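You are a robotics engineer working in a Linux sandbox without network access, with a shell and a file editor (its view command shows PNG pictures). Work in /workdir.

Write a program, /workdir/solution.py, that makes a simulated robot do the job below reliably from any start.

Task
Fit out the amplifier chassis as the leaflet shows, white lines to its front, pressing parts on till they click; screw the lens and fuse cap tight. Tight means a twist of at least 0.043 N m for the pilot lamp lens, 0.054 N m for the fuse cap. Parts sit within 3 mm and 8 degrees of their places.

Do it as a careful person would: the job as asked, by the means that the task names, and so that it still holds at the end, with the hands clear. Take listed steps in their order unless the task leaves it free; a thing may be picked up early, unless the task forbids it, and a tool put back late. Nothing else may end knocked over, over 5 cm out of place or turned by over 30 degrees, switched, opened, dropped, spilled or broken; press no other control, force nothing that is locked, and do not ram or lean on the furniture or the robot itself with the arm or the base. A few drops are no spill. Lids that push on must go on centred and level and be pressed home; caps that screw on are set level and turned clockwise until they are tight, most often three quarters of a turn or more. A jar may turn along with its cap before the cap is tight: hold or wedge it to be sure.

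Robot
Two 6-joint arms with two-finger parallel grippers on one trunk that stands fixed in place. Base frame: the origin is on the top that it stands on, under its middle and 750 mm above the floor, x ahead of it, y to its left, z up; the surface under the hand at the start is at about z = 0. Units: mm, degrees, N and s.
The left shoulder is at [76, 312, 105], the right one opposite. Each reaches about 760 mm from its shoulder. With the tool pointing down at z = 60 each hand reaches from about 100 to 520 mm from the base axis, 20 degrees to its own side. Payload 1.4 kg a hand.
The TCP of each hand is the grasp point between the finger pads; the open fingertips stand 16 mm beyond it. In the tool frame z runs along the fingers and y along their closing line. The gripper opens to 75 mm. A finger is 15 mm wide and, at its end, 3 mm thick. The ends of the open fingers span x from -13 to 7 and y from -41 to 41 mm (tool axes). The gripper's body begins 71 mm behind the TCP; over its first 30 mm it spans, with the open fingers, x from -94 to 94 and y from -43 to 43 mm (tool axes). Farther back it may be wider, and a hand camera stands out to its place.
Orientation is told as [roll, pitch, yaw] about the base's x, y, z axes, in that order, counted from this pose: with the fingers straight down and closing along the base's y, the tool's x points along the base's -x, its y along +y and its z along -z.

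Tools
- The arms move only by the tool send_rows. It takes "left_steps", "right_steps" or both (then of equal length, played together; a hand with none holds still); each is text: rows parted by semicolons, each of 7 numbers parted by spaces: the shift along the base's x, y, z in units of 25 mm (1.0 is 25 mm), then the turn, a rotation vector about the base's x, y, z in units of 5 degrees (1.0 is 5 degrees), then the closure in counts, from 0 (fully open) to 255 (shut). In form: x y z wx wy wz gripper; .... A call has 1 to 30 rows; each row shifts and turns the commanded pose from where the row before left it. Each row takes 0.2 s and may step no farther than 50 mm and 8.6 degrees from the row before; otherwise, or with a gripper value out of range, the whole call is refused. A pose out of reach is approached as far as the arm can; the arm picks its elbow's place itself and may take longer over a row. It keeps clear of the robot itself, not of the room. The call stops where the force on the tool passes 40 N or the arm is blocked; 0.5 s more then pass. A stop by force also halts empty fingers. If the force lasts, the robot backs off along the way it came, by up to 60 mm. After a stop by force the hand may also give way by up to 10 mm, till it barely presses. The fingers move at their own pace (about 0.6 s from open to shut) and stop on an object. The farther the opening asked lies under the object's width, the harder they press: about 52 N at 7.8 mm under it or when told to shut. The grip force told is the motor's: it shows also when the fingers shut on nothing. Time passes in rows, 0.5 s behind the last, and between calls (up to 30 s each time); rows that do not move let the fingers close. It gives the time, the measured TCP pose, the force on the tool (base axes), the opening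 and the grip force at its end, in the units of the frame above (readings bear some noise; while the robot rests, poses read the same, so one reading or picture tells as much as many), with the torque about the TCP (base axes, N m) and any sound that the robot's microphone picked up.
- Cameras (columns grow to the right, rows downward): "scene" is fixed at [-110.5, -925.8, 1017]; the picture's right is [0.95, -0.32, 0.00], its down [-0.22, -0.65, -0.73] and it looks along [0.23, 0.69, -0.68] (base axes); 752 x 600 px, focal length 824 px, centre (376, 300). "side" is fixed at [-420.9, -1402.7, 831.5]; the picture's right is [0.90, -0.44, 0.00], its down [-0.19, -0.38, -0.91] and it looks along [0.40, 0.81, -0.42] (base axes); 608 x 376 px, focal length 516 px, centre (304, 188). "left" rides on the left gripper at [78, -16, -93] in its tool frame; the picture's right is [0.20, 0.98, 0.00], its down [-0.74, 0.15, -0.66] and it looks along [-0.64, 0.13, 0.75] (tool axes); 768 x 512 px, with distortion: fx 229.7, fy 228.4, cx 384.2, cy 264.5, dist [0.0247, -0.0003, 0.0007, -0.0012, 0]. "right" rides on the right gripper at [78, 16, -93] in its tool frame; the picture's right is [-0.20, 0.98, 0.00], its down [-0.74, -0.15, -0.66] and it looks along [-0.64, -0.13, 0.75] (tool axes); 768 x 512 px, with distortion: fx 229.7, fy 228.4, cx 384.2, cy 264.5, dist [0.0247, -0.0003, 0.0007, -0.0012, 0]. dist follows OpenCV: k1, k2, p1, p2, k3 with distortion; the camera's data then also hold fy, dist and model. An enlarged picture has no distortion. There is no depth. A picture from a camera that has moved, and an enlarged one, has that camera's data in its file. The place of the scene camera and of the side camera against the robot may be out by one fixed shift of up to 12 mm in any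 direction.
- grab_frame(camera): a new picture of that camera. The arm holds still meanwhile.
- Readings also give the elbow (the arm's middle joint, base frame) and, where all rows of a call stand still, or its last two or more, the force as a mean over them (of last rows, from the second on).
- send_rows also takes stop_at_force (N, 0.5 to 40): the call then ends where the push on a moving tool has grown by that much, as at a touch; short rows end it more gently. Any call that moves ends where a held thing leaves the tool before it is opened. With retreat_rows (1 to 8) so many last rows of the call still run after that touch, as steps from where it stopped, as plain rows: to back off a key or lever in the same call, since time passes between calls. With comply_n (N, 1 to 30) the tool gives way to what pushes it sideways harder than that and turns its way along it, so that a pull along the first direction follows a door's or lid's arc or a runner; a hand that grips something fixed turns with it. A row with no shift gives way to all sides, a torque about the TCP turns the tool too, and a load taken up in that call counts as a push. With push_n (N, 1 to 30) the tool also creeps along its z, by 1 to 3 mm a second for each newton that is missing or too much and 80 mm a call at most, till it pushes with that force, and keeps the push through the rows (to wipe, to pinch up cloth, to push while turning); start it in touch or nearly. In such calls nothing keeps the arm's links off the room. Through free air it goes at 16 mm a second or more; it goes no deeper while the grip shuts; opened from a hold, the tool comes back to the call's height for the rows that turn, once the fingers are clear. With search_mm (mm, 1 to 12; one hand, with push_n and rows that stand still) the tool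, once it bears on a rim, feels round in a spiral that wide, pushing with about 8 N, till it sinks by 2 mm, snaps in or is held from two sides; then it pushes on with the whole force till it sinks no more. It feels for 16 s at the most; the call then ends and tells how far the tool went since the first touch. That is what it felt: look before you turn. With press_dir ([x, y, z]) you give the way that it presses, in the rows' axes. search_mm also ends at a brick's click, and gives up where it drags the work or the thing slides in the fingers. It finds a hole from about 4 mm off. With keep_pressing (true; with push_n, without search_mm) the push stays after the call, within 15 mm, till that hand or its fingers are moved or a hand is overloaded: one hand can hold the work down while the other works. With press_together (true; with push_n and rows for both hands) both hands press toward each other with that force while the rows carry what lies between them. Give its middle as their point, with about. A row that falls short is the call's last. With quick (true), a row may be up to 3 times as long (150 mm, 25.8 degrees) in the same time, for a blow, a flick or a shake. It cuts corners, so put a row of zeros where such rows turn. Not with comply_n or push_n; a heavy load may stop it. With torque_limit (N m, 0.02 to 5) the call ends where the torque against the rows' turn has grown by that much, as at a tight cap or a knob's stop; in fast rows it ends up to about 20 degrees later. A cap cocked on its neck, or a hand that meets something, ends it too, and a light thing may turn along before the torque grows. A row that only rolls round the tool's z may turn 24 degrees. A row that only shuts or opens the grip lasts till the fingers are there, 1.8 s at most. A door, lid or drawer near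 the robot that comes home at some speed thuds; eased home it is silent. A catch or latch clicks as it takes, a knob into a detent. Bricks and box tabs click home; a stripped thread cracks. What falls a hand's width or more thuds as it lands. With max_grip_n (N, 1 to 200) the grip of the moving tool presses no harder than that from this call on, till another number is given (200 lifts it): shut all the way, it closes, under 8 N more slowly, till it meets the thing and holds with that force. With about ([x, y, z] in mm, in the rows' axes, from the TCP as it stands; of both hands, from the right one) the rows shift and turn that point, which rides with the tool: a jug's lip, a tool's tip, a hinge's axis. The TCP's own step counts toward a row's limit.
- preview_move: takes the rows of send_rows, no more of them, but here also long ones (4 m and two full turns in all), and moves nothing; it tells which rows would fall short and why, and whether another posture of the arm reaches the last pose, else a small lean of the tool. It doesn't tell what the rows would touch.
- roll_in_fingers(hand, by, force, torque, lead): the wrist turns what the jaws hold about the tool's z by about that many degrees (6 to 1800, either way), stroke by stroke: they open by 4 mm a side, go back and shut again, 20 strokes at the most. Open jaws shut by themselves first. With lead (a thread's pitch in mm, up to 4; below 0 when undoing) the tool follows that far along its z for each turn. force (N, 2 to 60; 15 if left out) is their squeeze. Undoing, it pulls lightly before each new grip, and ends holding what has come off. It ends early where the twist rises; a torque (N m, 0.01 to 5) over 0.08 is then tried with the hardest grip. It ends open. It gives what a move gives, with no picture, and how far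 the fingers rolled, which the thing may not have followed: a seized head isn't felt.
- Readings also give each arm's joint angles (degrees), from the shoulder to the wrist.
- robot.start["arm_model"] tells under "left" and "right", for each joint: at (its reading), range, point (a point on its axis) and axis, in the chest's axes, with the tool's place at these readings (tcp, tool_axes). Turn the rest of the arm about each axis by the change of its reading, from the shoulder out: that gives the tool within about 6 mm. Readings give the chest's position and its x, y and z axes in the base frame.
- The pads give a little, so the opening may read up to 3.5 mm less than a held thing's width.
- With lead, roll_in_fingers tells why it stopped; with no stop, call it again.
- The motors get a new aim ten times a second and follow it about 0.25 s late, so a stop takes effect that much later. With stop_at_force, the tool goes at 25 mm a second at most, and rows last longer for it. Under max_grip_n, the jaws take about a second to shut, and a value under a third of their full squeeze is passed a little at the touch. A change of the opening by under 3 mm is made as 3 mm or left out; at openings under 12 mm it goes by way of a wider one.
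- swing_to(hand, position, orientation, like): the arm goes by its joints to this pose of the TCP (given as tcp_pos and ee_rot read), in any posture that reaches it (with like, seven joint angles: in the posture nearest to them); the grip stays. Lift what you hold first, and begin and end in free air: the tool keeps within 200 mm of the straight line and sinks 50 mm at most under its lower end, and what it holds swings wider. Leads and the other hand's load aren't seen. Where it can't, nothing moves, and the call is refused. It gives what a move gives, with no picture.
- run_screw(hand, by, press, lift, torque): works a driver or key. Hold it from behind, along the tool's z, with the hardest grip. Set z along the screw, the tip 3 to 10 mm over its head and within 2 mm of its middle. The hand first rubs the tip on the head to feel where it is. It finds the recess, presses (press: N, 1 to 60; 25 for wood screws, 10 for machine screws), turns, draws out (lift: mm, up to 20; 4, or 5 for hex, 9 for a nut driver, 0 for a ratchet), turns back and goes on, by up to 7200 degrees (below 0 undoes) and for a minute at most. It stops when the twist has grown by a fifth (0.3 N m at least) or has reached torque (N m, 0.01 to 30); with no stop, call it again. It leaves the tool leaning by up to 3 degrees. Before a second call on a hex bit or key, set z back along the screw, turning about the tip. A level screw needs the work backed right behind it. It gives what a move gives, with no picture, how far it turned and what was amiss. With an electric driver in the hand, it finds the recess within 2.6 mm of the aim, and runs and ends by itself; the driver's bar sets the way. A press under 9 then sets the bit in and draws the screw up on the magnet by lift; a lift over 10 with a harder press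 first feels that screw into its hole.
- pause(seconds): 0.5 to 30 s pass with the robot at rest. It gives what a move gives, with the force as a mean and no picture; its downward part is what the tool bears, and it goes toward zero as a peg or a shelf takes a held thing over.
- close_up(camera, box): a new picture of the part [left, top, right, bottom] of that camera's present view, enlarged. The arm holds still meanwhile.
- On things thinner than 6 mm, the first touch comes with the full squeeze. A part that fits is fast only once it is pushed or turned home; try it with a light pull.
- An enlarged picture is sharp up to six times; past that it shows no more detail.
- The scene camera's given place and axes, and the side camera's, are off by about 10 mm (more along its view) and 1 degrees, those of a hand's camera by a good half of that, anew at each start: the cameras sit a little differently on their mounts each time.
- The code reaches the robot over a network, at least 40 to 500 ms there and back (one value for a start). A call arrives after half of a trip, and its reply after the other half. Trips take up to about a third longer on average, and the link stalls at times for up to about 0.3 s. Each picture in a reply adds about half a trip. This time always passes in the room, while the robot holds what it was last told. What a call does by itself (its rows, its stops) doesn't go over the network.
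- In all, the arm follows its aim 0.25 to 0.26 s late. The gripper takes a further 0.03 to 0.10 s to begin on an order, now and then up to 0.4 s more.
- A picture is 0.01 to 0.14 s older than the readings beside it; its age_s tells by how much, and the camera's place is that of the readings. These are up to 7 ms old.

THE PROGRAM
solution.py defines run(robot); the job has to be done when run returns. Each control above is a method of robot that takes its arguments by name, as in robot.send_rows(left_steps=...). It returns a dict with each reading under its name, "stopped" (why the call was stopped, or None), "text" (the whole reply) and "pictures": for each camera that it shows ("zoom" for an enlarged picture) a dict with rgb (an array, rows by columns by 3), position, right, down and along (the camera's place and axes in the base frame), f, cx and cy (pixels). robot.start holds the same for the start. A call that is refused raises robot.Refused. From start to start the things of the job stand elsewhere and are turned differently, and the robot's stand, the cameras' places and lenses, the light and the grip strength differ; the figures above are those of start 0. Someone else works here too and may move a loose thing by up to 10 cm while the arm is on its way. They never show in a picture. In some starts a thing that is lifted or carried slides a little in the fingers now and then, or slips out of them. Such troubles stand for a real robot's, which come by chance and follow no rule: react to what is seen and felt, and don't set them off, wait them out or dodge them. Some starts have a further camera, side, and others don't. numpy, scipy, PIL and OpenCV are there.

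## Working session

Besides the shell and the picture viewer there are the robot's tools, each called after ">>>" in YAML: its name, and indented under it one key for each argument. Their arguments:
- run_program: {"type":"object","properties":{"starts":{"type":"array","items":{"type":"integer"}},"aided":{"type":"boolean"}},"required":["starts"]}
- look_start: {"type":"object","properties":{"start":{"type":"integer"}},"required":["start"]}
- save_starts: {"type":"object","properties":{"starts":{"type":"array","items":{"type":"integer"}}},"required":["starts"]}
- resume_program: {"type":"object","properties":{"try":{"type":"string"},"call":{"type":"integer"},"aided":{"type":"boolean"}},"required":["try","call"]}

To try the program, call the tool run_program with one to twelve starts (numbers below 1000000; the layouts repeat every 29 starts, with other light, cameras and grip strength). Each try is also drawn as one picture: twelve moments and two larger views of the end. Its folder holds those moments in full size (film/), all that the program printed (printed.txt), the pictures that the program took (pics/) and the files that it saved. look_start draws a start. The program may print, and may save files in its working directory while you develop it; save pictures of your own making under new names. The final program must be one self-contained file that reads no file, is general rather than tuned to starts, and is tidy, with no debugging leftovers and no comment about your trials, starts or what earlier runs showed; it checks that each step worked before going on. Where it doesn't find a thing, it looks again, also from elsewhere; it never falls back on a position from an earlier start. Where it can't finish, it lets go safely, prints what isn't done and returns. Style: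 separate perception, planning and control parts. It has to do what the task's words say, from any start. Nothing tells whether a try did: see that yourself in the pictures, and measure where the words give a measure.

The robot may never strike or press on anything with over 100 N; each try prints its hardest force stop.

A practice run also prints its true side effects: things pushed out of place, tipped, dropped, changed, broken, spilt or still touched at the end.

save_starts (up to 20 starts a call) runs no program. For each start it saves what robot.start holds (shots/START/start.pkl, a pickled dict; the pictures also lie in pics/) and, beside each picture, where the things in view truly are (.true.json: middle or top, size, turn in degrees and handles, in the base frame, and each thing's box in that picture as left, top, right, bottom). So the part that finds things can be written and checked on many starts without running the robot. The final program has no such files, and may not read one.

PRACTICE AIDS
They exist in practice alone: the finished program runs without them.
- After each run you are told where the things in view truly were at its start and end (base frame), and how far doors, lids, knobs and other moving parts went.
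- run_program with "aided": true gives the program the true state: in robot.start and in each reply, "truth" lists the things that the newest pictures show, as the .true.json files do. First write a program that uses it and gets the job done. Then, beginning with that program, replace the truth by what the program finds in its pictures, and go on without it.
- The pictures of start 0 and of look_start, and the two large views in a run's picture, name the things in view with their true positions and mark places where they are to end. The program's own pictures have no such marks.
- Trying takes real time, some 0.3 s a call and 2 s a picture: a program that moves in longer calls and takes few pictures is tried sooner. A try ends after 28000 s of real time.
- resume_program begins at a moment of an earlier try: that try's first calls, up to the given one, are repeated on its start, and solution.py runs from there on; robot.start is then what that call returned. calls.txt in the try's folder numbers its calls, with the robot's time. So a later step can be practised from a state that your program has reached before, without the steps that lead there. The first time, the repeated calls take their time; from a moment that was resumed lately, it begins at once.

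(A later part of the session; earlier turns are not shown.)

```bash
cd /workdir; cat src/i_cell.py; cat src/e_find.py
```

```text
# ======================================================================================
# Control: both arms on the bench. Moves them clear of everything and looks for the parts.
# ======================================================================================

TIP_WINDOW = (256, 165, 512, 336)

# For each arm: where it looks to learn its errors (target, lean of the view, heading of the hand),
# where it then looks for parts, the area that this covers and the parts that are laid out there.
SIGHTS = {"left": [((0, 120, 59), (0, 0), None), ((-20, 280, 20), (0, 0), 70), ((0, 60, 59), (0, 0.3), -100),
                   ((-30, 180, 59), (0.2, 0), -80)],
          "right": [((-20, -170, 59), (0, 0), None), ((-30, -150, 59), (0, -0.2), 130), ((-30, -190, 40), (0, 0), -20)]}
UNDER_TRAY = ((160, 435), (-1.3, -0.25))
LOOKS = {"left": [((-40, 290), (0, 0)), ((-40, 410), (0, 0)), ((0, 510), (0, -0.2)), ((60, 430), (0, 0)),
                  ((130, 460), (-0.2, -0.1)), ((130, 300), (-0.2, 0)), ((50, 290), (0, 0)), ((0, 360), (-0.5, 0)), UNDER_TRAY],
         "right": [((-105, -130), (-0.15, 0)), ((-80, -220), (0, 0)), ((-60, -310), (0, 0)), ((-60, -430), (0, 0)),
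                   ((50, -450), (0, 0)), ((50, -370), (0, 0)), ((50, -270), (0, 0))]}
AREAS = {"left": [(-125, 190, 205, 550)], "right": [(-135, 125, -520, -205), (-135, -90, -205, -60)]}
LAID_OUT = {"left": [POWER, RECTIFIER, CAPACITOR, PREAMP], "right": [SHIELD, LENS, CAP, BLACK_KNOB, RED_KNOB]}
LEANS = ((0, 0), (-0.6, 0), (0, 0.5), (0, -0.5))


class Cell:
    """The two arms with what is known of the bench."""

    def __init__(self, robot):
        self.arms = [Arm(robot, "left"), Arm(robot, "right")]
        self.edges, self.ground = bench_edges(), Ground()
        self.parts, self.leaflet = [], None
        self.unseen = {"left": [block(AREAS["left"][0], 88.0)], "right": [block(AREAS["right"][0], 65.0)]}
        self.last_seen = {kind: vec(*np.reshape(AREAS[side][0], (2, 2)).mean(1), 0) for side in AREAS for kind in LAID_OUT[side]}
        self.last_seen[FUSE], self.fuse = FUSE_STAND, Part(FUSE, pose(p=FUSE_STAND * (1, 1, 0) + MAT_TOP * EZ))

    def other(self, arm):
        return self.arms[1 - self.arms.index(arm)]

    def things(self, arm, without=None):
        """What stands on the bench round an arm."""
        solids = floors() + fixtures() + furniture() + [leaflet_solid(self.leaflet)] + arm.stand_solids()
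        return solids + [solid for part in self.parts if part is not without for solid in part.solids()]

    def clearance(self, arm, gap=0.0):
        room = Room(self.things(arm, arm.part) + self.unseen[arm.name] + self.other(arm).solids())
        return Clearance(arm.model, room, max(gap, arm.gap), arm.load)

    def get_clear(self, arm):
        """Draws the hand straight away from whatever is close to it."""
        arm.aim = arm.read
        arm.glide(way_clear(self.clearance(arm), arm.q), stride=6.0)

    def travel(self, arm, goal, gap=None):
        """Takes an arm to a posture by a clear path, with its fingers going to a gap on the way."""
        clearance = self.clearance(arm, gap or 0.0)
        for margin in (16.0, 10.0, 6.0):
            if clearance.of_arm(arm.q) < 2 or margin < 16:
                self.get_clear(arm)
            path = plan_path(clearance, arm.q, goal, margin)
            if path:
                arm.closure = arm.closure if gap is None else closure_for(gap)
                return arm.follow(path)
        raise Setback(f"the {arm.name} arm finds no clear path")

    def rest(self, arm):
        if np.abs(arm.q - arm.rest_posture).max() > 6:
            self.travel(arm, arm.rest_posture)

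    def aim(self, arm, target, distance, lean=(0, 0), heading_wanted=None):
        """Brings the camera over a target, leaning toward the arm's foot as far as it has to; False if it cannot."""
        clearance, blocked = self.clearance(arm, OPEN), 0
        home = unit((arm.foot - target) * (1, 1, 0))
        for farther in (1.0, 1.12, 1.3):
            for inward in (0.0, 0.15, 0.3, -0.15, 0.5, 0.75, -0.3, 1.0, 1.4):
                eye = target + farther * distance * unit(vec(*lean, 1) + inward * home)
                posture = viewpoint(clearance, arm.q, eye, target, heading_wanted=heading_wanted)
                if posture is not None and blocked < 2:
                    try:
                        self.travel(arm, posture, OPEN)
                        return True
                    except Setback:
                        blocked += 1
        return False

    def overview(self, arm):
        """A whole picture, placed by the bench's edges where it shows enough of them."""
        view = arm.picture()
        view.placed = locate_camera(arm.model, view.shot, view, self.edges, Room(self.things(arm)))
        return view

    def enlarged(self, arm, whole, target, zoom):
        half = vec(whole.width, whole.height) / (2 * zoom)
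        middle = np.clip(whole.project(target), half, (whole.width, whole.height) - half)
        return arm.picture([*(middle - half), *(middle + half)])

    def scan_of(self, arm, whole, view, target, without=None):
        """Makes an enlarged picture ready, placed like the whole one that was taken with it."""
        view.T = whole.T @ inv(whole.shot.lens) @ view.shot.lens
        view.tool = view.T @ inv(arm.model.lens(view.shot))
        balls = hand_balls(round(view.gap), arm.kinematics.sign_of_side)
        view.hand = np.column_stack([apply(view.tool, balls[:, :3]), balls[:, 3]])
        return Scan(view, Room(self.things(arm, without)), norm(view.eye - target))

    def look_at(self, arm, part):
        """A close picture of a part from where the arm is."""
        whole = self.overview(arm)
        if part is arm.part:
            part.T = arm.tool @ arm.held
        return self.scan_of(arm, whole, self.enlarged(arm, whole, part.middle, 2.5), part.middle, part)

    def look_again(self, arm, part):
        """Brings a resting part's pose up to date from where the arm is; False if it is not there."""
        return find_again(part, self.look_at(arm, part), self.ground, [other for other in self.parts if other is not part])

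    def look_in_hand(self, arm):
        """Brings the held part's pose up to date; gives whether it has slid."""
        scan = self.look_at(arm, arm.part)
        arm.part.T = scan.view.tool @ arm.held
        slid = find_in_hand(arm.part, scan.view.tool, scan)
        arm.held = inv(scan.view.tool) @ arm.part.T
        return slid

    def look_for_line(self, arm, part):
        """Looks at a standing part from one side after another till its white line shows; gives whether it has."""
        for turn in (0, 90, 180, 270, 45, 135, 225, 315):
            side = level(heading(part.T[:3, 0]) + turn)
            if not part.line_seen and self.aim(arm, part.middle, 190, 0.7 * side[:2]):
                self.look_again(arm, part)
        return part.line_seen

    def unfold(self):
        """Draws both hands in and up from where they start, before anything is known of the bench."""
        for arm in self.arms:
            arm.follow([arm.q, vec(arm.q[0], *arm.rest_posture[1:5], arm.q[5])])

    def find_bench(self, arm):
        side = arm.kinematics.sign_of_side
        for swing, shoulder, roll in ((-8, -20, 0), (-28, -15, -25), (-50, -3, -50), (10, -18, 10), (-35, -12, 20), (-58, 3, -30)):
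            if side > 0 or swing < -40:
                arm.follow([arm.q, vec(side * swing, shoulder, 82 - shoulder, 83, 0, side * roll)])
                if self.overview(arm).placed:
                    return
        raise Setback("the chassis was not found")

    def survey(self, arm):
        """Lets an arm learn its errors, and finds the parts at its end of the bench."""
        self.find_bench(arm)
        tips, wholes, pictures, calibrated = [], [], [], False
        sights = [(vec(*target), 215, lean, facing) for target, lean, facing in SIGHTS[arm.name]]
        looks = [(vec(*target, 15), 238, lean, None) for target, lean in LOOKS[arm.name]]
        for number, (target, *how) in enumerate(sights + looks):
            if not self.aim(arm, target, *how):
                continue
            whole = self.overview(arm)
            wholes += [whole] * whole.placed
            if self.leaflet is None and len(wholes) >= 3:
                self.leaflet = locate_leaflet(wholes)
            if number >= len(sights):
                pictures.append((whole, self.enlarged(arm, whole, target, 2.0), target))
            if not calibrated:
                tips = tips[-5:] + [arm.picture(TIP_WINDOW)]
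                calibrated = len(tips) == 6 and locate_fingertips(arm.model, tips, arm.gap)
        if not calibrated:
            raise Setback(f"the {arm.name} camera does not show its fingertips")
        for whole, _, _ in pictures:
            place_again(arm.model, whole, self.edges, Room(self.things(arm)))
        scans = [self.scan_of(arm, *picture) for picture in pictures]
        self.parts += find_parts({kind: kind.count for kind in LAID_OUT[arm.name]}, AREAS[arm.name], scans, self.ground)
        self.notice_fuse(scans)
        self.unseen[arm.name] = []
        self.rest(arm)

    def notice_fuse(self, scans):
        """The fuse is too thin to be told at once from other things, but its stand is where it is to be expected."""
        if self.missing()[FUSE] and is_in_stand(self.fuse) and find_in_place(self.fuse, scans):
            self.parts.append(self.fuse)

    def complete_survey(self, arm):
        """Looks from other sides for the parts that are still missing at an arm's end of the bench."""
        for kind in LAID_OUT[arm.name]:
            while self.missing()[kind] and self.search(kind, self.last_seen[kind], 190, LEANS[1:2]):
                pass
        if self.missing()[FUSE] and arm.name == "left":
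            self.search(FUSE, FUSE_STAND, 0, LEANS[1:])

    def missing(self):
        return {kind: kind.count - sum(part.kind is kind for part in self.parts) for kind in KINDS}

    def search(self, kind, near, within=np.inf, leans=((0, 0),)):
        """Looks for a missing part in ever wider circles round a place; gives whether it was found."""
        missing = self.missing()[kind]
        for usual in leans:
            looks = [(spot, usual) for spot in [near[:2], *itertools.product((-170, -60, 40, 140), range(-550, 551, 110))]] + [UNDER_TRAY]
            for spot, lean in sorted(looks, key=lambda look: norm(near[:2] - look[0])):
                if norm(near[:2] - spot) <= within:
                    self.scour(vec(*spot, 0), lean)
                if self.missing()[kind] < missing:
                    return True
        return False

    def scour(self, spot, lean):
        """Looks round a spot for all the parts that are missing."""
        arm = min(self.arms, key=lambda arm: norm(arm.foot - spot))
        target = spot + (self.ground.under(spot) + 10) * EZ
        self.rest(self.other(arm))
        if not self.aim(arm, target, 235, lean):
            return
        whole = self.overview(arm)
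        scan = self.scan_of(arm, whole, self.enlarged(arm, whole, target, 2.0), target)
        for balls in [part.balls() for part in self.parts] + [fixture_balls()]:
            scan.cover(balls)
        self.notice_fuse([scan])
        x0, x1, y0, y1 = square(spot, 100)
        found = find_parts(self.missing(), [(x0, min(x1, 205), y0, y1)], [scan], self.ground, self.parts)
        self.parts += found
        for part in found:
            if part.likeness < CERTAIN and not self.confirms(arm, part):
                self.parts.remove(part)

    def confirms(self, arm, part):
        """Whether a part that has been seen from where the camera is shows from another side too."""
        seen_from, looks = unit(apply(arm.tool, CAMERA_AT) - part.middle), 0
        for lean in LEANS + (UNDER_TRAY[1],):
            if looks < 2 and angle_between(vec(*lean, 1), seen_from) > 14 and self.aim(arm, part.middle, 185, lean):
                if self.look_again(arm, part):
                    return True
                looks += 1
        return looks == 0

    def look_round_for(self, part):
        """Forgets a part that is not where it was thought to be, and looks for it near there."""
        self.parts.remove(part)
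        self.last_seen[part.kind], known = part.middle, list(self.parts)
        self.search(part.kind, part.middle, 170)
        for found in [other for other in self.parts if other.kind is part.kind and other not in known][:1]:
            found.history, found.failures, found.nudged_from = part.history, part.failures, part.nudged_from
            found.vouched = norm(found.middle - part.middle) < 4


# ======================================================================================
# Perception: finding the parts, their exact poses and their white lines
# ======================================================================================


CONVINCING = 0.31  # the likeness that tells a part from whatever else is on the bench
CERTAIN = 0.55  # the likeness that needs no second look
EXPECTED = 0.24  # the likeness that is enough at the one place where a part belongs


class Ground:
    """The height of what a part can rest on, all over the bench."""

    CORNER, SIZE = vec(-260, -640), (520, 1280)

    def __init__(self):
        x, y = np.meshgrid(*[corner + 0.5 + np.arange(size) for corner, size in zip(self.CORNER, self.SIZE)], indexing="ij")
        self.map = np.zeros(self.SIZE, np.float32)
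        for solid in floors() + fixtures():
            dx, dy = np.abs(x - solid.T[0, 3]), np.abs(y - solid.T[1, 3])
            over = np.hypot(dx, dy) < solid.half[0] if solid.round else (dx < solid.half[0]) & (dy < solid.half[1])
            self.map[over] = np.maximum(self.map[over], solid.T[2, 3] + solid.half[2])
        self.furniture = Room(furniture())
        for holes, radius in ((BIG_HOLES, 12.5), (SMALL_HOLES, 8.5), ([FUSE_STAND], 6.0)):
            for hole in holes:
                self.map[np.hypot(x - hole[0], y - hole[1]) < radius] = MAT_TOP

    def under(self, points):
        cells = np.clip(points[..., :2] - self.CORNER, 0, np.subtract(self.SIZE, 1)).astype(int)
        return self.map[cells[..., 0], cells[..., 1]]

    def gap(self, kind, middles, axes):
        """How far each pose of a part hangs over the ground; below zero it is sunk in."""
        down = unit(axes * axes[:, 2:] - EZ + 1e-4 * EX)
        points = hull_of(kind) @ np.stack([down, np.cross(axes, down), axes], 1) + middles[:, None]
        return (points[..., 2] - self.under(points)).min(1)


@functools.lru_cache(maxsize=None)
def hull_of(kind):
    """Points on a part's surface, counted from its middle."""
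    rings = [(h, r) for h, r, _ in kind.outline if r > 0.55 * kind.radius or h == 0]
    if kind.glass:
        rings += [(h, kind.glass[2]) for h in np.linspace(*kind.glass[:2], 5)]
    rings += [((h0 + h1) / 2 + d, r0) for (h0, r0, _), (h1, r1, _) in zip(kind.outline, kind.outline[1:]) if h1 - h0 > 40 for d in (-15, 0, 15)]
    return np.array([r * level(a) + (h - kind.length / 2) * EZ for h, r in rings for a in (0, 60, -60, 180)])


def support_for(kind, middles, axes, scans, sharpness):
    """How much the pictures speak for each pose, per picture that shows it."""
    total, shown, _ = np.sum([scan.evidence(kind, middles, axes, sharpness) for scan in scans], 0)
    return total / (shown + 0.4)


def likeness(part, scans):
    """How much the pictures speak for a part, per millimetre of its edges; over CONVINCING it is there."""
    total, _, length = np.sum([scan.evidence(part.kind, part.middle[None], part.axis[None], 1) for scan in scans], 0)
    return float(total[0] / (length[0] + 25))


def refine(part, scans, ground, shift, lean, sharpnesses, draws=120):
    """A resting part, moved by about this shift and lean (toward its x and y) to where it fits the pictures best."""
    kind, middle, R, lean = part.kind, part.middle, part.T[:3, :3], np.radians(lean) * np.ones(2)
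    for sharpness in sharpnesses:
        def poses(changes):
            return middle + changes[:, :3], unit(R[:, 2] + changes[:, 3:] @ R[:, :2].T)

        def score(changes):
            middles, axes = poses(changes)
            gap = ground.gap(kind, middles, axes)
            return support_for(kind, middles, axes, scans, sharpness) - 0.25 * kind.length * np.log(1 + (gap / 2) ** 2)

        change, fit = best_guess(score, np.diag(vec(shift, shift, shift / 2, *lean)), 2 * draws, 4, draws)
        (middle,), (axis,) = poses(change[None])
        R, shift, lean = frame_on_axis(axis, R[:, 0]), shift * 0.4, lean * 0.4
    return placed(kind, middle, axis, R[:, 0], fit)


def settled(part, scans, ground, shift, lean, sharpnesses, draws=120):
    """Like refine, but a part is taken to stand upright or to lie flat unless the pictures clearly deny it."""
    kind = part.kind
    free = refine(part, scans, ground, shift, lean, sharpnesses, draws)
    if abs(free.tilt - 90 - 57 * kind.droop) < 12:
        true = placed(kind, free.middle, level(heading(free.axis)) - kind.droop * EZ, EZ)
        true = refine(true, scans, ground, shift / 2, (0, lean / 2), sharpnesses, draws // 2)
    elif abs(free.tilt - 90) > 65:
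        axis = np.sign(free.axis[2]) * EZ
        true = placed(kind, free.middle + 0.3 * kind.length * axis[2] * (free.axis - axis), axis, free.T[:3, 0])
        true = refine(true, scans, ground, max(shift / 2, angle_between(axis, free.axis) / 8), 0, sharpnesses, draws // 2)
        if not kind.pins[0]:
            return true
    else:
        return free
    true.score *= 1.15
    return max(free, true, key=lambda p: p.score)


def rough_poses(kind, spots, ground):
    """Every way that a part may stand, lean or lie over these spots, as middles and axes."""
    axes = [EZ] + [level(a) for a in range(0, 360, 20 if kind.length > 30 else 30)]
    axes += [unit(level(a) + steep * EZ) for steep in (1, 2.6) for a in range(0, 360, 45) if kind.pins[0]]
    axes = np.repeat(axes, len(spots), 0)
    middles = np.resize(spots, axes.shape)
    feet = middles - axes * kind.length * 0.4
    level_with = np.where(axes[:, 2] > 0.1, ground.under(feet), np.minimum(ground.under(middles), (ground.under(feet) + ground.under(2 * middles - feet)) / 2 + 5))
    middles[:, 2] = level_with + np.abs(axes[:, 2]) * kind.length / 2 + np.hypot(axes[:, 0], axes[:, 1]) * kind.radius * (1 - 0.6 * axes[:, 2])
    return middles, axes


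def square(middle, half):
    return middle[0] - half, middle[0] + half, middle[1] - half, middle[1] + half


def candidates(kind, count, areas, scans, ground):
    """The most likely poses of a kind of part at so many places within areas, fitted to the pictures."""
    spots = np.array([(x, y, 10.0) for x0, x1, y0, y1 in areas for x in np.arange(x0, x1, 4.5) for y in np.arange(y0, y1, 4.5)])
    spots[:, 2] += ground.under(spots)
    spots = spots[ground.furniture.distances(spots).min(1) > 0]
    worth = np.array([scan.worth(spots) for scan in scans]) if len(spots) else np.zeros((len(scans), 0))
    middles, axes = [], []
    for i, scan in enumerate(scans):
        own = spots[(worth.argmax(0) == i) & (worth[i] > 0)]
        if len(own):
            m, a = rough_poses(kind, own, ground)
            score = np.concatenate([scan.evidence(kind, m[k:k + 1500], a[k:k + 1500], 0)[0] for k in range(0, len(m), 1500)])
            best = np.argsort(-score)[:len(score) // 40 + 20]
            middles.append(m[best])
            axes.append(a[best])
    if not middles:
        return []
    middles, axes = np.concatenate(middles), np.concatenate(axes)
    score = support_for(kind, middles, axes, scans, 0)
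    found = []
    for _ in range(count):
        if score.max() < 5:
            break
        near = np.linalg.norm(middles - middles[score.argmax()], axis=1) < 9 + 0.25 * kind.length
        local, tried = score * near, []
        while len(tried) < 4 and local.max() > 0.45 * score.max():
            k = local.argmax()
            tried.append(refine(placed(kind, middles[k], axes[k]), scans, ground, 3.5, 10 * (axes[k, 2] < 1), [0], 40))
            local[axes @ axes[k] > 0.75] = 0
        found += [settled(part, scans, ground, 1.6, 5, [1], 60) for part in sorted(tried, key=lambda p: -p.score)[:2]]
        score[near] = 0
    return found


def overlap(a, b):
    """How deep two parts are sunk into each other."""
    balls = a.balls()
    return float((balls[:, 3] - Room(b.solids()).distances(balls[:, :3]).min(1)).max())


def find_parts(wanted, areas, scans, ground, known=()):
    """Up to the wanted number of each kind of part within areas, other than the known ones.

    The most convincing is taken first, and what it hides no longer speaks for any other."""
    options = [part for kind, count in wanted.items() if count for part in candidates(kind, count + 3, areas, scans, ground)]
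    found, wanted = [], dict(wanted)
    while True:
        options = [part for part in options if wanted[part.kind]
                   and ground.furniture.distances(part.middle[None]).min() > 0.4 * part.kind.radius
                   and all(overlap(part, other) < 5 for other in found[-1:] or known)]
        merits = [likeness(part, scans) for part in options]
        merits = [part.score * min(merit, 0.8) * (merit > CONVINCING) for part, merit in zip(options, merits)]
        if max(merits, default=0) < 8:
            return found and found + find_parts(wanted, areas, scans, ground, [*known, *found])
        part = settled(options[np.argmax(merits)], scans, ground, 1.2, 3, (1, 2), 80)
        part.likeness = likeness(part, scans)
        find_line(part, scans)
        found.append(part)
        wanted[part.kind] -= 1
        for scan in scans:
            scan.cover(part.balls())


def find_in_place(part, scans):
    """Whether the pictures show an upright part just where it is thought to be; looks for its white line there."""
    def score(shifts):
        return support_for(part.kind, part.middle + shifts, np.tile(EZ, (len(shifts), 1)), scans, 1)

    seen = Part(part.kind, shifted(part.T, best_guess(score, np.diag(vec(1.2, 1.2, 0.6)), 150, 3, 60)[0]))
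    find_line(seen, scans)
    if seen.line_seen:
        part.T[:3, :3] = seen.T[:3, :3]
    return likeness(seen, scans) > EXPECTED


def is_in_stand(part):
    return part.kind is FUSE and not part.history and len(part.failures) < 3 and norm((part.middle - FUSE_STAND)[:2]) < 1


def find_again(part, scan, ground, others):
    """Brings a resting part's pose up to date from a close picture; False if it is not there."""
    kind = part.kind
    if is_in_stand(part) and find_in_place(part, [scan]):
        return True
    options = [settled(part, [scan], ground, 2.5, 4, (0, 1), 80)]
    if likeness(options[0], [scan]) < 0.6:
        options += candidates(kind, 1, [square(part.middle, 27.1)], [scan], ground)
    best = max(options, key=lambda option: option.score)
    if not kind.pins[0]:
        reverse = settled(placed(kind, best.middle, -best.axis), [scan], ground, 1.2, 2, (1,), 50)
        best = reverse if reverse.score > best.score + (16 if best.tilt < 30 else 4) else best
    enough = CONVINCING if norm(best.middle - part.middle) < 8 else CERTAIN
    if likeness(best, [scan]) < enough or any(overlap(best, other) > 7 for other in others):
        return False
    best = settled(best, [scan], ground, 0.8, 2, (2,), 80)
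    part.line_seen &= norm(best.middle - part.middle) < 4
    part.T = pose(frame_on_axis(best.axis, part.T[:3, 0]), best.T[:3, 3])
    find_line(part, [scan])
    return True


def find_in_hand(part, tool, scan):
    """Brings a held part's pose up to date from a picture; gives whether it has clearly slid."""
    kind, R = part.kind, tool[:3, :3]
    to_middle = (part.middle - apply(tool, 6 * EZ)) @ part.axis
    pivot, leans = part.middle - to_middle * part.axis, np.array([cross(R[:, 1], part.axis), R[:, 1]])

    def fit(spread, sharpnesses):
        def poses(changes):
            axes = unit(part.axis + np.radians(changes[:, 3:]) @ leans)
            return pivot + changes[:, :3] @ R.T + to_middle * axes, axes

        def score(changes):
            return scan.evidence(kind, *poses(changes), sharpness)[0] - 2 * np.sum((changes / spread) ** 2, 1)

        start = np.zeros(5)
        for step, sharpness in enumerate(sharpnesses):
            start = start + best_guess(lambda c: score(start + c), np.diag(spread) * 0.5 ** step, 300, 4, 100)[0]
        (middle,), (axis,) = poses(start[None])
        return placed(kind, middle, axis, part.T[:3, 0], float(score(start[None])[0]))

    swing = 1.0 if kind.length > 35 else 0.1  # a picture does not tell how a short part leans
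    kept = fit(vec(1.2, 1.8, 0.9, 1.6 * swing, 0.6 * swing), (1, 2))
    moved = fit(vec(5, 1.8, 7, 3.5 * swing, 0.6 * swing), (0, 1, 2))
    slid = (moved.score - kept.score) * max(likeness(moved, [scan]), 0) > 0.33 * max(kept.score, 40)
    part.T = (moved if slid else kept).T
    find_line(part, [scan])
    return slid


def line_evidence(part, scan, angles, shifts):
    """For the white line at each angle round a part (rows) and shifted aside (columns):
    how strongly it shows there, and how well that place is seen."""
    R = part.T[:3, :3]
    out = np.array([R @ level(a) for a in angles])[:, None, None, None]
    aside = np.cross(part.axis, out)
    total = weight = 0.0
    for (h0, r0), (h1, r1), inner, outer, contrast in part.kind.line:
        heights, radii = (np.linspace(a, b, 7)[:, None, None] for a, b in ((h0, h1), (r0, r1)))
        across = vec(-outer, -inner, inner, outer)[:, None] + shifts[:, None, None, None] * (h0 == h1)
        on_side = float(h0 != h1)
        points = part.T[:3, 3] + heights * part.axis + (radii - on_side * across ** 2 / (2 * r1)) * out + across * aside
        normals = unit(out + across / r1 * aside) if on_side else part.axis
        white, seen = scan.whiteness(points)
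        facing = np.sum(unit(scan.view.eye - points) * normals, -1)
        sight = (seen * np.clip((facing - 0.12) * 4, 0, 1)).min(-1) * min(1.0, contrast) ** 0.5
        ridge = 2 * np.tanh(np.maximum((white[..., 1:3].mean(-1) - white[..., ::3].max(-1)) / contrast, -0.3) / 2)
        total, weight = total + np.mean(ridge * sight, -1), weight + sight.mean(-1)
    return total, weight


def find_line(part, scans):
    """Turns a part's x to its white line if the pictures show it, else to the side that they show least."""
    if not part.kind.line:
        return
    angles, shifts = np.arange(0, 360, 1.5), np.linspace(-2.2, 2.2, 23)
    total, weight = np.sum([line_evidence(part, scan, angles, shifts) for scan in scans], 0)
    strength = ndimage.gaussian_filter1d(total / (weight + 0.15), 1.5, axis=0, mode="wrap") - 0.025 * shifts ** 2
    sight = weight[:, len(shifts) // 2]
    if strength.max() > 0.36:
        part.T, part.line_seen = part.T @ pose(rot(EZ * angles[strength.max(1).argmax()])), True
    elif sight[0] > 0.5 or not part.line_seen:
        likely = ndimage.gaussian_filter1d(np.exp(-6 * sight) * (2 + np.cos(np.radians(angles))), 20, mode="wrap")
        part.T, part.line_seen = part.T @ pose(rot(EZ * angles[likely.argmax()])), False
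```

```bash
cd /workdir; cat src/a2_bench.py src/a3_parts.py; cat dev/p7.py dev/ck.py dev/t80.py
```

```text
# ======================================================================================
# The workplace. All places are in the bench frame: its origin is on the table under the
# middle of the chassis, x points to the chassis's back, y to its left and z up. Where the
# bench stands against the robot is found anew at each start.
# ======================================================================================

MAT_TOP, CHASSIS_TOP = 9.0, 59.0
MAT = (-125.0, 92.0, -456.0, 456.0)
CHASSIS = (-85.0, 85.0, -200.0, 200.0)
STRIP = (-83.4, -37.6, -197.0, 197.0)
BIG_RACK, BIG_RACK_TOP = (52.0, 92.0, 228.0, 449.0), 24.6
SMALL_RACK, SMALL_RACK_TOP = (-4.8, 27.2, 232.0, 372.0), 21.2
BIG_HOLES = [vec(72.1, 251.0 + 58.0 * i, BIG_RACK_TOP) for i in range(4)]
SMALL_HOLES = [vec(11.2, 252.0 + 50.0 * i, SMALL_RACK_TOP) for i in range(3)]
FUSE_STAND = vec(-42.0, 247.0, 21.0)
OCTAL_SOCKETS = [vec(51, 140, 73), vec(51, 78, 73), vec(51, 16, 73), vec(-5, -4, 73)]
NOVAL_SOCKETS = [vec(-3, 165, 67.2), vec(-3, 113, 67.2), vec(-3, 61, 67.2)]
SHAFTS = [vec(-59, 165 - 48 * i, 72) for i in range(5)]
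PILOT_STUD = vec(-59, -95, 68)
FUSE_HOLDER = vec(-59, -160, 79)
LEAFLET_GUESS = vec(150, 20, 0)
LEAFLET_PICTURES = [[(-57.5, 22), (-57.5, 80), (-194.5, 80), (-194.5, 22)], [(87.5, 46), (71, 80), (-38, 57), (-22, 19)],
                    [(196.5, 40), (183.5, 67), (105.5, 50), (116.5, 22)]]


class Solid:
    """A box or, if round, a cylinder along its z; T is the pose of its middle."""

    def __init__(self, T, half, round=False, material="other"):
        self.T, self.half, self.round, self.material = T, vec(*half), round, material


def block(outline, top, bottom=-50.0, material="other"):
    x0, x1, y0, y1 = outline
    middle = ((x0 + x1) / 2, (y0 + y1) / 2, (top + bottom) / 2)
    return Solid(pose(p=middle), ((x1 - x0) / 2, (y1 - y0) / 2, (top - bottom) / 2), False, material)


def rod(a, b, radius):
    return Solid(pose(frame_on_axis(b - a), (a + b) / 2), (radius, radius, norm(b - a) / 2), True)


def post(top, radius):
    return rod(top * (1, 1, 0), top, radius)


def floors():
    """The table, and the board with the mat on it."""
    return [block((-900, 900, -1200, 1200), 0.0, material="table"), block(MAT, MAT_TOP, material="mat"),
            block(np.add(MAT, (-3, 3, -3, 3)), MAT_TOP - 1.5, material="wood")]


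def fixtures():
    solids = [block(CHASSIS, CHASSIS_TOP, material="steel"), block(STRIP, CHASSIS_TOP + 0.3, material="strip"),
              block(BIG_RACK, BIG_RACK_TOP, material="wood"), block(SMALL_RACK, SMALL_RACK_TOP, material="wood"),
              block(FUSE_STAND[[0, 0, 1, 1]] + (-12, 12, -12, 12), FUSE_STAND[2], material="wood"),
              block((14, 72, -100, -40), 110.0), block((5, 80, -192, -110), 128.0),
              post(PILOT_STUD, 6.0), post(FUSE_HOLDER, 6.7)]
    solids += [post(p, 16.3) for p in OCTAL_SOCKETS] + [post(p, 10.6) for p in NOVAL_SOCKETS]
    return solids + [post(p, 3.2) for p in SHAFTS]


def fixture_balls():
    """Balls (x, y, z, radius) that cover the round fixtures, which could be taken for parts."""
    posts = [solid for solid in fixtures() if solid.round]
    return np.array([(*s.T[:2, 3], z, s.half[0] + 1) for s in posts for z in np.linspace(CHASSIS_TOP + 3, 2 * s.half[2], 3)])


def leaflet_pose(x, y, turn):
    """The leaflet leans back behind the chassis; its origin is the middle of its lower edge."""
    return pose(rot(EZ * turn) @ rot(EY * 20), (x, y, 0))


def leaflet_solid(T=None):
    """The room that the leaflet takes up at a pose or, as long as that is not known, anywhere that it may stand."""
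    if T is None:
        return Solid(leaflet_pose(105, 20, 0) @ pose(p=(70, 0, 150)), (70, 240, 170))
    return Solid(T @ pose(p=(30, 0, 150)), (37, 217, 167))


def furniture():
    return [block((188, 330, 374, 491), 90.0), block((141, 190, 395, 475), 39.5, 35.5),  # label printer, its tray
            block((205, 330, 268, 348), 120.0),  # stapler
            block((56, 122, 529, 720), 28.0), block((118, 330, 529, 720), 52.0), block((66, 106, 540, 720), 33.0),  # scale
            block((-74, 40, 544, 700), 80.0),  # carton
            block((100, 215, -402, -227), 42.0), block((215, 330, -402, -227), 70.0),  # calculator
            block((118, 330, -700, -445), 32.0),  # tray
            block((330, 500, -900, 900), 900.0)]  # wall


class Room:
    """A set of solids that tells distances and lines of sight."""

    def __init__(self, solids):
        self.solids = list(solids)
        self.into = np.array([inv(s.T) for s in self.solids])
        self.R = self.into[:, :3, :3].transpose(2, 1, 0).reshape(3, -1)
        self.p = self.into[:, :3, 3].T
        self.half = np.array([s.half for s in self.solids]).T
        self.round = np.array([s.round for s in self.solids])

    def _local(self, points):
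        return (points @ self.R).reshape(len(points), *self.p.shape) + self.p

    @staticmethod
    def _distance(local, half, round):
        """Signed distances of points, given in their solids' own axes along the second dimension."""
        c = np.abs(local)
        x = np.where(round, np.hypot(c[:, 0], c[:, 1]), c[:, 0]) - half[0]
        y = np.where(round, x, c[:, 1] - half[1])
        z = c[:, 2] - half[2]
        outside = np.maximum(x, 0) ** 2 + np.maximum(y, 0) ** 2 * ~round + np.maximum(z, 0) ** 2
        return np.sqrt(outside) + np.minimum(np.maximum(np.maximum(x, y), z), 0)

    def distances(self, points):
        """The signed distance of each point (rows) from each solid (columns)."""
        return self._distance(self._local(points), self.half, self.round)

    def least_distance(self, poses, groups, enough):
        """For each pose of a body made of groups of balls, its distance from the room, if less than enough."""
        middles = groups[..., :3].mean(1)
        sizes = (np.linalg.norm(groups[..., :3] - middles[:, None], axis=-1) + groups[..., 3]).max(1)
        least = np.full(len(poses), float(enough))
        for first in range(0, len(poses), 200):
            T = poses[first:first + 200]
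            rough = self.distances((middles @ T[:, :3, :3].transpose(0, 2, 1) + T[:, None, :3, 3]).reshape(-1, 3))
            n, group, solid = np.nonzero(rough.reshape(len(T), len(groups), -1) < sizes[:, None] + enough)
            into = self.into[solid] @ T[n]
            local = into[:, :3, :3] @ groups[group, :, :3].transpose(0, 2, 1) + into[:, :3, 3:]
            fine = self._distance(local, self.half[:, solid, None], self.round[solid, None]) - groups[group, :, 3]
            np.minimum.at(least, first + n, fine.min(1))
        return least

    def _entries(self, starts, ways, shrink):
        """Where along each way (rows) it enters each solid (columns), taken as a box; infinite if it does not."""
        a = self._local(starts).astype(np.float32)
        d = (ways @ self.R).reshape(len(ways), 3, -1).astype(np.float32) + 1e-9
        half = np.maximum(self.half - shrink, 0.1).astype(np.float32)
        half[:2] *= np.where(self.round, 0.9, 1.0)
        t0, t1 = (-half - a) / d, (half - a) / d
        enter, leave = np.minimum(t0, t1).max(1), np.maximum(t0, t1).min(1)
        return np.where((enter < leave) & (leave > 0), enter, np.inf)

    def hides(self, eye, points):
        """Whether a solid stands between the eye and each point."""
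        return self._entries(points, eye - points, 1.0).min(1) < 1

    def cast(self, start, ways):
        """Which solid each ray from a point meets first, and how far along its way."""
        entries = np.concatenate([self._entries(start[None], ways[i:i + 2000], 0.0) for i in range(0, len(ways), 2000)])
        return entries.argmin(1), entries.min(1)


# ======================================================================================
# The parts. Each is round about its own z, which starts at its foot; its x points to its
# white line, if it has one.
# ======================================================================================


class Kind:
    """outline: (height, radius, material) corners from the middle of the foot round to the middle of the top.

    glass: the clear bulb's ends and radius.
    line: the white line's stretches, each with two ends as (height, radius), how far from its middle
    it is white and where it no longer is, and its contrast.
    droop: the slope of its axis as it lies."""

    def __init__(self, name, count, outline, glass=None, line=(), droop=0.0):
        self.name, self.count, self.outline, self.glass, self.line, self.droop = name, count, outline, glass, line, droop
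        self.length = outline[-1][0]
        self.radius = max([r for _, r, _ in outline] + [glass[2] if glass else 0.0])
        self.pins = max([(0.0, 0.0)] + [(h, r) for h, r, material in outline if material == "pins"])

    def girth(self, heights):
        """The radius that fingers would meet at these heights."""
        steps = [h + 1e-3 * i for i, (h, _, _) in enumerate(self.outline)]
        radii = np.interp(heights, steps, [r for _, r, _ in self.outline], 0, 0)
        if self.glass:
            radii = np.where((heights > self.glass[0]) & (heights < self.glass[1]), self.glass[2], radii)
        return radii


def octal_tube(name, count, base, top):
    outline = [(0, 9.5, "pins"), (12, 9.5, "pins"), (12, 16, base), (32.5, 16, base), (32.5, 8.5, base),
               (36, 8.5, "anode"), (36, 13.1, "mica"), (37, 13.1, "mica"), (37, 8.5, "mica"), (top - 13.4, 8.5, "anode"),
               (top - 8, 8.5, "glass"), (top - 8, 14.2, "mirror"), (top - 4, 12, "mirror"), (top, 0, "mirror")]
    return Kind(name, count, outline, (32.5, top - 8, 14.2), [((15, 16.2), (28, 16.2), 0.85, 3.0, 1.0)], 1.8 / (top - 40.5))


def knob(name, count, colour):
    outline = [(0, 3.3, "hole"), (0, 11.35, colour), (2.5, 11.35, colour), (2.5, 9.25, colour), (16.5, 9.25, colour),
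               (18.1, 8.25, colour), (18.1, 0, colour)]
    return Kind(name, count, outline, line=[((18.5, 1), (18.5, 7.6), 0.6, 1.56, 0.7)], droop=0.15)


POWER = octal_tube("power tube", 2, "black", 76.7)
RECTIFIER = octal_tube("rectifier", 1, "red", 86.2)
CAPACITOR = Kind("capacitor", 1, [(0, 9.5, "pins"), (12, 9.5, "pins"), (12, 16, "black"), (65.4, 16, "blue"),
                                  (65.4, 14.4, "blue"), (67.4, 14.4, "metal"), (67.4, 0, "metal")],
                 line=[((18, 16.1), (60.5, 16.1), 0.85, 3.0, 1.3), ((67.6, 4), (67.6, 12), 0.85, 3.0, 0.15)])
PREAMP = Kind("preamp tube", 3, [(0, 6, "pins"), (7.5, 6, "pins"), (11.3, 6.2, "glass"), (11.3, 9.1, "mica"), (12.3, 9.1, "mica"),
                                 (12.3, 6.2, "mica"), (42.7, 6.2, "anode"), (48.2, 6.2, "glass"), (48.2, 10.1, "mirror"),
                                 (52.1, 8.7, "mirror"), (54.1, 3, "mirror"), (56.6, 0, "mirror")], (7.5, 48.2, 10.1))
SHIELD = Kind("shield", 3, [(0, 13.1, "black"), (61.5, 13.1, "steel"), (63, 12.9, "metal"),
                            (63, 4.5, "metal"), (63, 0, "hole")])
FUSE = Kind("fuse", 1, [(0, 3.1, "mirror"), (7, 3.1, "mirror"), (25, 3, "cream"), (32, 3.1, "mirror"), (32, 0, "mirror")])
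LENS = Kind("pilot lamp lens", 1, [(0, 9.6, "mirror"), (8, 9.6, "mirror"), (8, 7.6, "metal"), (12.2, 6.4, "amber"),
                                   (15, 4, "amber"), (15, 0, "amber")])
CAP = Kind("fuse cap", 1, [(0, 7, "hole"), (0, 10.3, "black"), (23, 10.3, "black"), (25, 9.3, "black"), (25, 0, "black")])
BLACK_KNOB = knob("black knob", 3, "black")
RED_KNOB = knob("red knob", 2, "red")
KINDS = [POWER, RECTIFIER, CAPACITOR, PREAMP, SHIELD, FUSE, LENS, CAP, BLACK_KNOB, RED_KNOB]


class Part:
    """A part at a pose. line_seen: its x truly points to its white line, rather than to where that is likely."""

    def __init__(self, kind, T, score=0.0):
        self.kind, self.T, self.score = kind, T, score
        self.line_seen, self.line_hidden, self.fitted = False, False, False
        self.history = []  # the poses that it has been taken from
        self.failures = []  # each arm's name and pose that have failed to get it
        self.nudged_from, self.likeness = [], 1.0
        self.vouched = False  # it has just been found in the same place from two sides

    @property
    def axis(self):
        return self.T[:3, 2]

    @property
    def tilt(self):
        return angle_between(self.axis, EZ)

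    def at(self, height):
        return self.T[:3, 3] + height * self.axis

    @property
    def middle(self):
        return self.at(self.kind.length / 2)

    def bands(self):
        pins, radius = self.kind.pins
        return [(0.0, pins, radius)] * (pins > 0) + [(pins, self.kind.length, self.kind.radius)]

    def solids(self):
        return [rod(self.at(low), self.at(high), radius) for low, high, radius in self.bands()]

    def balls(self):
        """Balls (x, y, z, radius) that roughly fill the part."""
        balls = []
        for low, high, radius in self.bands():
            r = min(radius, (high - low) / 2)
            rim = [(radius - r) * self.T[:3, :3] @ level(a) for a in range(0, 360, 60 if r < radius else 360)]
            for z in np.linspace(low + 0.7 * r, high - 0.7 * r, math.ceil((high - low) / (1.2 * r))):
                balls += [(*(self.at(z) + out), r) for out in rim]
        return np.array(balls)


def placed(kind, middle, axis, front=EX, score=0.0):
    return Part(kind, pose(frame_on_axis(axis, front), middle - unit(axis) * kind.length / 2), score)


# ======================================================================================
# The job, in the leaflet's order
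# ======================================================================================


class Seat:
    """Where a part goes. The heights are those of the part's foot: clear of everything, on each rim
    that it has to slip past, and home. It is then pressed, screwed (by this lead a turn) or just left."""

    def __init__(self, name, kind, place, clear, rims, home, pressed=False, lead=0.0):
        self.name, self.kind, self.place = name, kind, place * (1, 1, 0)
        self.clear, self.rims, self.home, self.pressed, self.lead = clear, rims, home, pressed, lead

    def pose(self, height):
        """The part's pose at a height, with its white line to the front."""
        return pose(rot(180 * EZ), self.place + height * EZ)


def seats_in_order():
    octal = zip(("first power socket", "second power socket", "rectifier socket", "capacitor socket"),
                (POWER, POWER, RECTIFIER, CAPACITOR), OCTAL_SOCKETS)
    knobs = (RED_KNOB, BLACK_KNOB, BLACK_KNOB, BLACK_KNOB, RED_KNOB)
    return ([Seat(name, kind, place, 73, [73], 61, pressed=True) for name, kind, place in octal]
            + [Seat(f"preamp socket {i + 1}", PREAMP, p, 67.2, [67.2], 60, pressed=True) for i, p in enumerate(NOVAL_SOCKETS)]
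            + [Seat(f"preamp tube {i + 1}", SHIELD, p, 116, [112, 67.2], 59.5, pressed=True) for i, p in enumerate(NOVAL_SOCKETS)]
            + [Seat("fuse holder", FUSE, FUSE_HOLDER, 79, [79], 59),
               Seat("pilot lamp", LENS, PILOT_STUD, 68, [68], 59.5, lead=1.0),
               Seat("fuse holder", CAP, FUSE_HOLDER, 91, [79], 70.5, lead=1.5)]
            + [Seat(f"shaft {i + 1}", kind, p, 72, [72], 61, pressed=True) for i, (kind, p) in enumerate(zip(knobs, SHAFTS))])
exec(open('/workdir/dev/ck.py').read())
job=thaw_job(30,226,157); seat=job.seats[0]; part=job.loose(POWER)[0]
for i in range(6):
    t=time.time(); print(part.middle,round(heading(part.axis)))
    p=job.planner(part,seat); print('   ways',[p._way_to_room(level(heading(part.axis)+a)) for a in (90,-90,0,180)])
    m=job.choose(seat); T=part.T@m.grip
    print('  ',round(m.cost,1),m.stroke and m.stroke[-2],'tip',apply(T,16*EZ),'z',T[:3,2],'y',T[:3,1],m.gap,m.place[:3,3],f'{time.time()-t:.1f}s')
    if m.stroke is None: break
    part.nudged_from.append(part.middle); part.T=m.place
# exec this: job=thaw_job(run,start,call)
import os,glob,sys
os.makedirs('/tmp/w',exist_ok=True); os.chdir('/tmp/w')
for _f in sorted(glob.glob('/workdir/src/*.py'))+['/workdir/exp/h.py']: exec(compile(open(_f).read(),_f,'exec'))
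class _R: start={}; Refused=Exception
_find=_U.find_class
_U.find_class=lambda s,m,n: globals()[n] if n in globals() and isinstance(globals()[n],type) and not m.startswith('numpy') else pickle.Unpickler.find_class(s,m,n)
def thaw_job(r,s,call):
    job=restore(_R(),f'/workdir/runs/{r:03d}_start{s}/ck_{call}.pkl'); job.cell.__dict__.setdefault('mirages',[]); return job
print=builtins.print
exec(open('/workdir/dev/rv.py').read())
V=load(30,221); ns=[n for n in V if V[n]['call']<=82 and V[n]['arm']=='right']; print(ns)
scans=[scan_from(V[n]) for n in ns]; g=Ground()
for p in candidates(SHIELD,9,AREAS['right'],scans,g): print(p.middle.round(),round(p.tilt),round(heading(p.axis)),round(p.score),round(likeness(p,scans),2),[round(likeness(p,[s]),2) for s in scans])
t=[t for t in truths(V[ns[4]]) if 'shield' in t['name']]; print([(x['p'],x['yaw'],x['tilt']) for x in t])
p=max((refine(placed(SHIELD,vec(107,-457,18),unit(level(a)+z*EZ)),scans,g,3,8,(0,1,2)) for a in range(0,360,30) for z in(-.2,0.2)),key=lambda p:p.score)
print(p.middle.round(),round(p.tilt),round(heading(p.axis)),round(p.score),round(likeness(p,scans),2),[round(likeness(p,[s]),2) for s in scans],g.gap(SHIELD,p.middle[None],p.axis[None]))
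```

```bash
cd /workdir; ls shots | head -40; ls shots/23 shots/23/pics 2>/dev/null; ls runs/030_start226 runs/030_start226/film; cat src/a1_geometry.py
```

```text
0
1
10
11
12
13
14
15
16
17
18
19
2
20
21
22
23
24
25
26
27
28
3
4
5
6
7
8
9
shots/23:
pics
start.pkl

shots/23/pics:
000_left.json
000_left.png
000_left.true.json
000_right.json
000_right.png
000_right.true.json
000_scene.json
000_scene.png
000_scene.true.json
000_side.json
000_side.png
000_side.true.json
runs/030_start226:
calls.txt
ck_157.pkl
ck_83.pkl
film
film.png
log.txt
pics
printed.txt
solution.py
views.pkl

runs/030_start226/film:
00_0s.png
01_18s.png
02_31s.png
03_73s.png
04_91s.png
05_110s.png
06_133s.png
07_157s.png
08_194s.png
09_246s.png
10_281s.png
11_326s.png
import functools
import itertools
import math
import re

import cv2
import numpy as np
from scipy import ndimage
from scipy.spatial.transform import Rotation

# ======================================================================================
# Geometry. Lengths are in mm, angles in degrees; a pose is a 4 x 4 matrix.
# ======================================================================================

EX, EY, EZ = np.eye(3)
TOOL_DOWN = np.diag([-1.0, 1.0, -1.0])


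def vec(*values):
    return np.array(values, float)


def unit(v):
    v = np.asarray(v, float)
    return v / (np.linalg.norm(v, axis=-1, keepdims=True) + 1e-12)


def norm(v):
    return float(np.linalg.norm(v))


def cross(a, b):
    return vec(a[1] * b[2] - a[2] * b[1], a[2] * b[0] - a[0] * b[2], a[0] * b[1] - a[1] * b[0])


def wrap(angle):
    return (angle + 180.0) % 360.0 - 180.0


def heading(v):
    return math.degrees(math.atan2(v[1], v[0]))


def level(angle):
    """The horizontal unit vector with this heading."""
    return vec(math.cos(math.radians(angle)), math.sin(math.radians(angle)), 0.0)


def angle_between(a, b):
    return math.degrees(math.acos(np.clip(unit(a) @ unit(b), -1.0, 1.0)))


def rot(rotation_vector):
    return cv2.Rodrigues(np.radians(np.asarray(rotation_vector, float)))[0]


def rotvec(R):
    return Rotation.from_matrix(R[:3, :3]).as_rotvec(degrees=True)


def align(a, b):
    """The smallest rotation that takes direction a to direction b."""
    axis = cross(unit(a), unit(b))
    return rot(unit(axis) * angle_between(a, b))


def pose(R=np.eye(3), p=(0.0, 0.0, 0.0)):
    T = np.eye(4)
    T[:3, :3], T[:3, 3] = R, p
    return T


def inv(T):
    return pose(T[:3, :3].T, -T[:3, :3].T @ T[:3, 3])


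def apply(T, points):
    return np.asarray(points, float) @ T[:3, :3].T + T[:3, 3]


def shifted(T, shift):
    return pose(T[:3, :3], T[:3, 3] + shift)


def turned(T, rotation_vector, about):
    R = rot(rotation_vector)
    return pose(R @ T[:3, :3], about + R @ (T[:3, 3] - about))


def blend(A, B, share):
    R = rot(share * rotvec(B[:3, :3] @ A[:3, :3].T)) @ A[:3, :3]
    return pose(R, A[:3, 3] + share * (B[:3, 3] - A[:3, 3]))


def pose_gap(A, B):
    """The distance and the angle between two poses."""
    return norm(A[:3, 3] - B[:3, 3]), norm(rotvec(A[:3, :3] @ B[:3, :3].T))


def frame_on_axis(axis, front=EX):
    """A rotation whose z is the axis and whose x lies toward front."""
    z = unit(axis)
    if abs(z @ unit(front)) > 0.99:
        front = EY if abs(z[1]) < 0.9 else EZ
    y = unit(cross(z, front))
    return np.column_stack([cross(y, z), y, z])


# ======================================================================================
# Arm kinematics. The joints are swing, shoulder, elbow, wrist pitch, wrist yaw and roll,
# all with the right arm's signs and with the wrist yaw counted from straight.
# ======================================================================================


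class Kinematics:
    SHOULDER_OUT = 20.0
    UPPER_ARM = 264.0
    FOREARM = 252.24
    FOREARM_BEND = 13.76
    WRIST = 74.0
    INWARD_SWING = 86.0  # farther in, the forearm meets the mast
    HAND = vec(44.0, 0.0, 166.3)
    HAND_WEIGHT_AT = vec(-35.0, 0.0, -95.0)
    STIFFNESS = vec(80, 80, 80, 10, 10, 10)  # N m a radian

    def __init__(self, model, chest):
        self.sign = model["axis"][0][2]
        self.sign_of_side = 1 if model["point"][0][1] > 0 else -1
        self.base = vec(*model["point"][0][:2], 0.0) + vec(0.0, 0.0, chest[2])
        ends = np.array([self.from_reading([r[k] for r in model["range"]]) for k in (0, 1)])
        self.low, self.high = ends.min(0), ends.max(0)
        self.low[2] = self.FOREARM_BEND + 10
        (self.low if self.sign_of_side > 0 else self.high)[0] = -self.sign_of_side * self.INWARD_SWING

    def from_reading(self, a):
        s = self.sign
        return vec(s * a[0], a[1], a[3], a[4], s * (a[5] - 90.0), s * a[6])

    def chain(self, q):
        """The shoulder, elbow, wrist and hand root as points, and the tool's pose."""
        out = level(q[0])
        side = vec(-out[1], out[0], 0.0)

        def way(pitch):
            return out * math.sin(math.radians(pitch)) + EZ * math.cos(math.radians(pitch))

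        shoulder = self.base + self.SHOULDER_OUT * out
        elbow = shoulder + self.UPPER_ARM * way(q[1])
        wrist = elbow + self.FOREARM * way(q[1] + q[2] - self.FOREARM_BEND)
        z = way(q[1] + q[2] + q[3])
        root = wrist + self.WRIST * z
        R = np.column_stack([cross(side, z), side, z]) @ rot(EX * q[4]) @ rot(EZ * q[5])
        return np.array([shoulder, elbow, wrist, root]), pose(R, root + R @ self.HAND)

    def forward(self, q):
        return self.chain(q)[1]

    def wrist_points(self, q):
        """For one posture or many: points in the tool frame along the wrist and along the motor that stands out from it."""
        yaw, roll = np.moveaxis(np.radians(q[..., 4:]), -1, 0)
        out = np.stack([-np.cos(roll), np.sin(roll), 0 * roll], -1)
        back = -self.WRIST * np.stack([np.sin(yaw) * np.sin(roll), np.sin(yaw) * np.cos(roll), np.cos(yaw)], -1)
        return np.stack([38 * out, 72 * out, back / 2, back], -2) - self.HAND

    def levers(self, q, point):
        """The lever that an upward force at a point of the tool has about each joint."""
        (shoulder, elbow, wrist, root), T = self.chain(q)
        side = level(q[0] + 90.0)
        axes = np.array([EZ, side, side, side, cross(side, unit(root - wrist)), T[:3, 2]])
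        arms = apply(T, point) - np.array([shoulder, shoulder, elbow, wrist, root, root])
        return arms[:, 1] * axes[:, 0] - arms[:, 0] * axes[:, 1]

    def loads(self, q):
        """How hard the hand's weight turns each joint, as its lever in units of 100 mm."""
        return -self.levers(q, self.HAND_WEIGHT_AT) / 100.0

    def pressing(self, q, point, force):
        """The joints to aim for, so that a point of the tool that is stopped at q presses straight down."""
        return q - np.degrees(force * self.levers(q, point) / 1000.0 / self.STIFFNESS)

    def inverse(self, T):
        """The joints for one tool pose or many, whatever their limits; not a number out of reach."""
        x, y, z = np.moveaxis(T[..., :3, 3] - T[..., :3, :3] @ self.HAND - self.base, -1, 0)
        swing = np.arctan2(y, x)
        cos, sin = np.cos(swing)[..., None], np.sin(swing)[..., None]
        out, side, up = T[..., 0, :3] * cos + T[..., 1, :3] * sin, T[..., 1, :3] * cos - T[..., 0, :3] * sin, T[..., 2, :3]
        yaw = -np.arcsin(np.clip(side[..., 2], -1, 1))
        pitch = np.arctan2(out[..., 2], up[..., 2]) % (2 * math.pi)
        r = np.hypot(x, y) - self.WRIST * np.sin(pitch) - self.SHOULDER_OUT
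        h = z - self.WRIST * np.cos(pitch)
        a, b = self.UPPER_ARM, self.FOREARM
        c = (r * r + h * h - a * a - b * b) / (2 * a * b)
        bend = np.arccos(np.where(np.abs(c) > 0.99, np.nan, c))
        shoulder = np.arctan2(r, h) - np.arctan2(b * np.sin(bend), a + b * c)
        elbow = bend + math.radians(self.FOREARM_BEND)
        across = out * np.cos(pitch)[..., None] - up * np.sin(pitch)[..., None]
        roll = np.arctan2(-across[..., 1], across[..., 0])
        return np.degrees(np.stack([swing, shoulder, elbow, pitch - shoulder - elbow, yaw, roll], -1))

    def folding_margin(self, q):
        """About how much farther the arm can fold before its hand or its camera meets the upper arm."""
        _, _, elbow, pitch, yaw, roll = np.moveaxis(np.radians(q), -1, 0)
        x, y, z = self.HAND + (75, -18 * self.sign_of_side, -118)
        x, y = x * np.cos(roll) - y * np.sin(roll), x * np.sin(roll) + y * np.cos(roll)
        y, z = y * np.cos(yaw) - z * np.sin(yaw), y * np.sin(yaw) + z * np.cos(yaw)
        camera = self.FOREARM * np.exp(1j * (elbow - math.radians(self.FOREARM_BEND))) + (self.WRIST + z + 1j * x) * np.exp(1j * (elbow + pitch))
        apart = np.sqrt(np.maximum(camera.real, 0) ** 2 + camera.imag ** 2 + y * y)
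        return np.minimum(190 - np.degrees(elbow + 0.72 * pitch), (apart - 62) / 3.5)

    def margin(self, q):
        """How far the joints stay from their limits."""
        return np.nan_to_num(np.minimum(np.minimum(q - self.low, self.high - q).min(-1), self.folding_margin(q)), nan=-99.0)


def pose_from_reading(position, roll_pitch_yaw):
    R = Rotation.from_euler("xyz", roll_pitch_yaw, degrees=True).as_matrix()
    return pose(R @ TOOL_DOWN, position)
```

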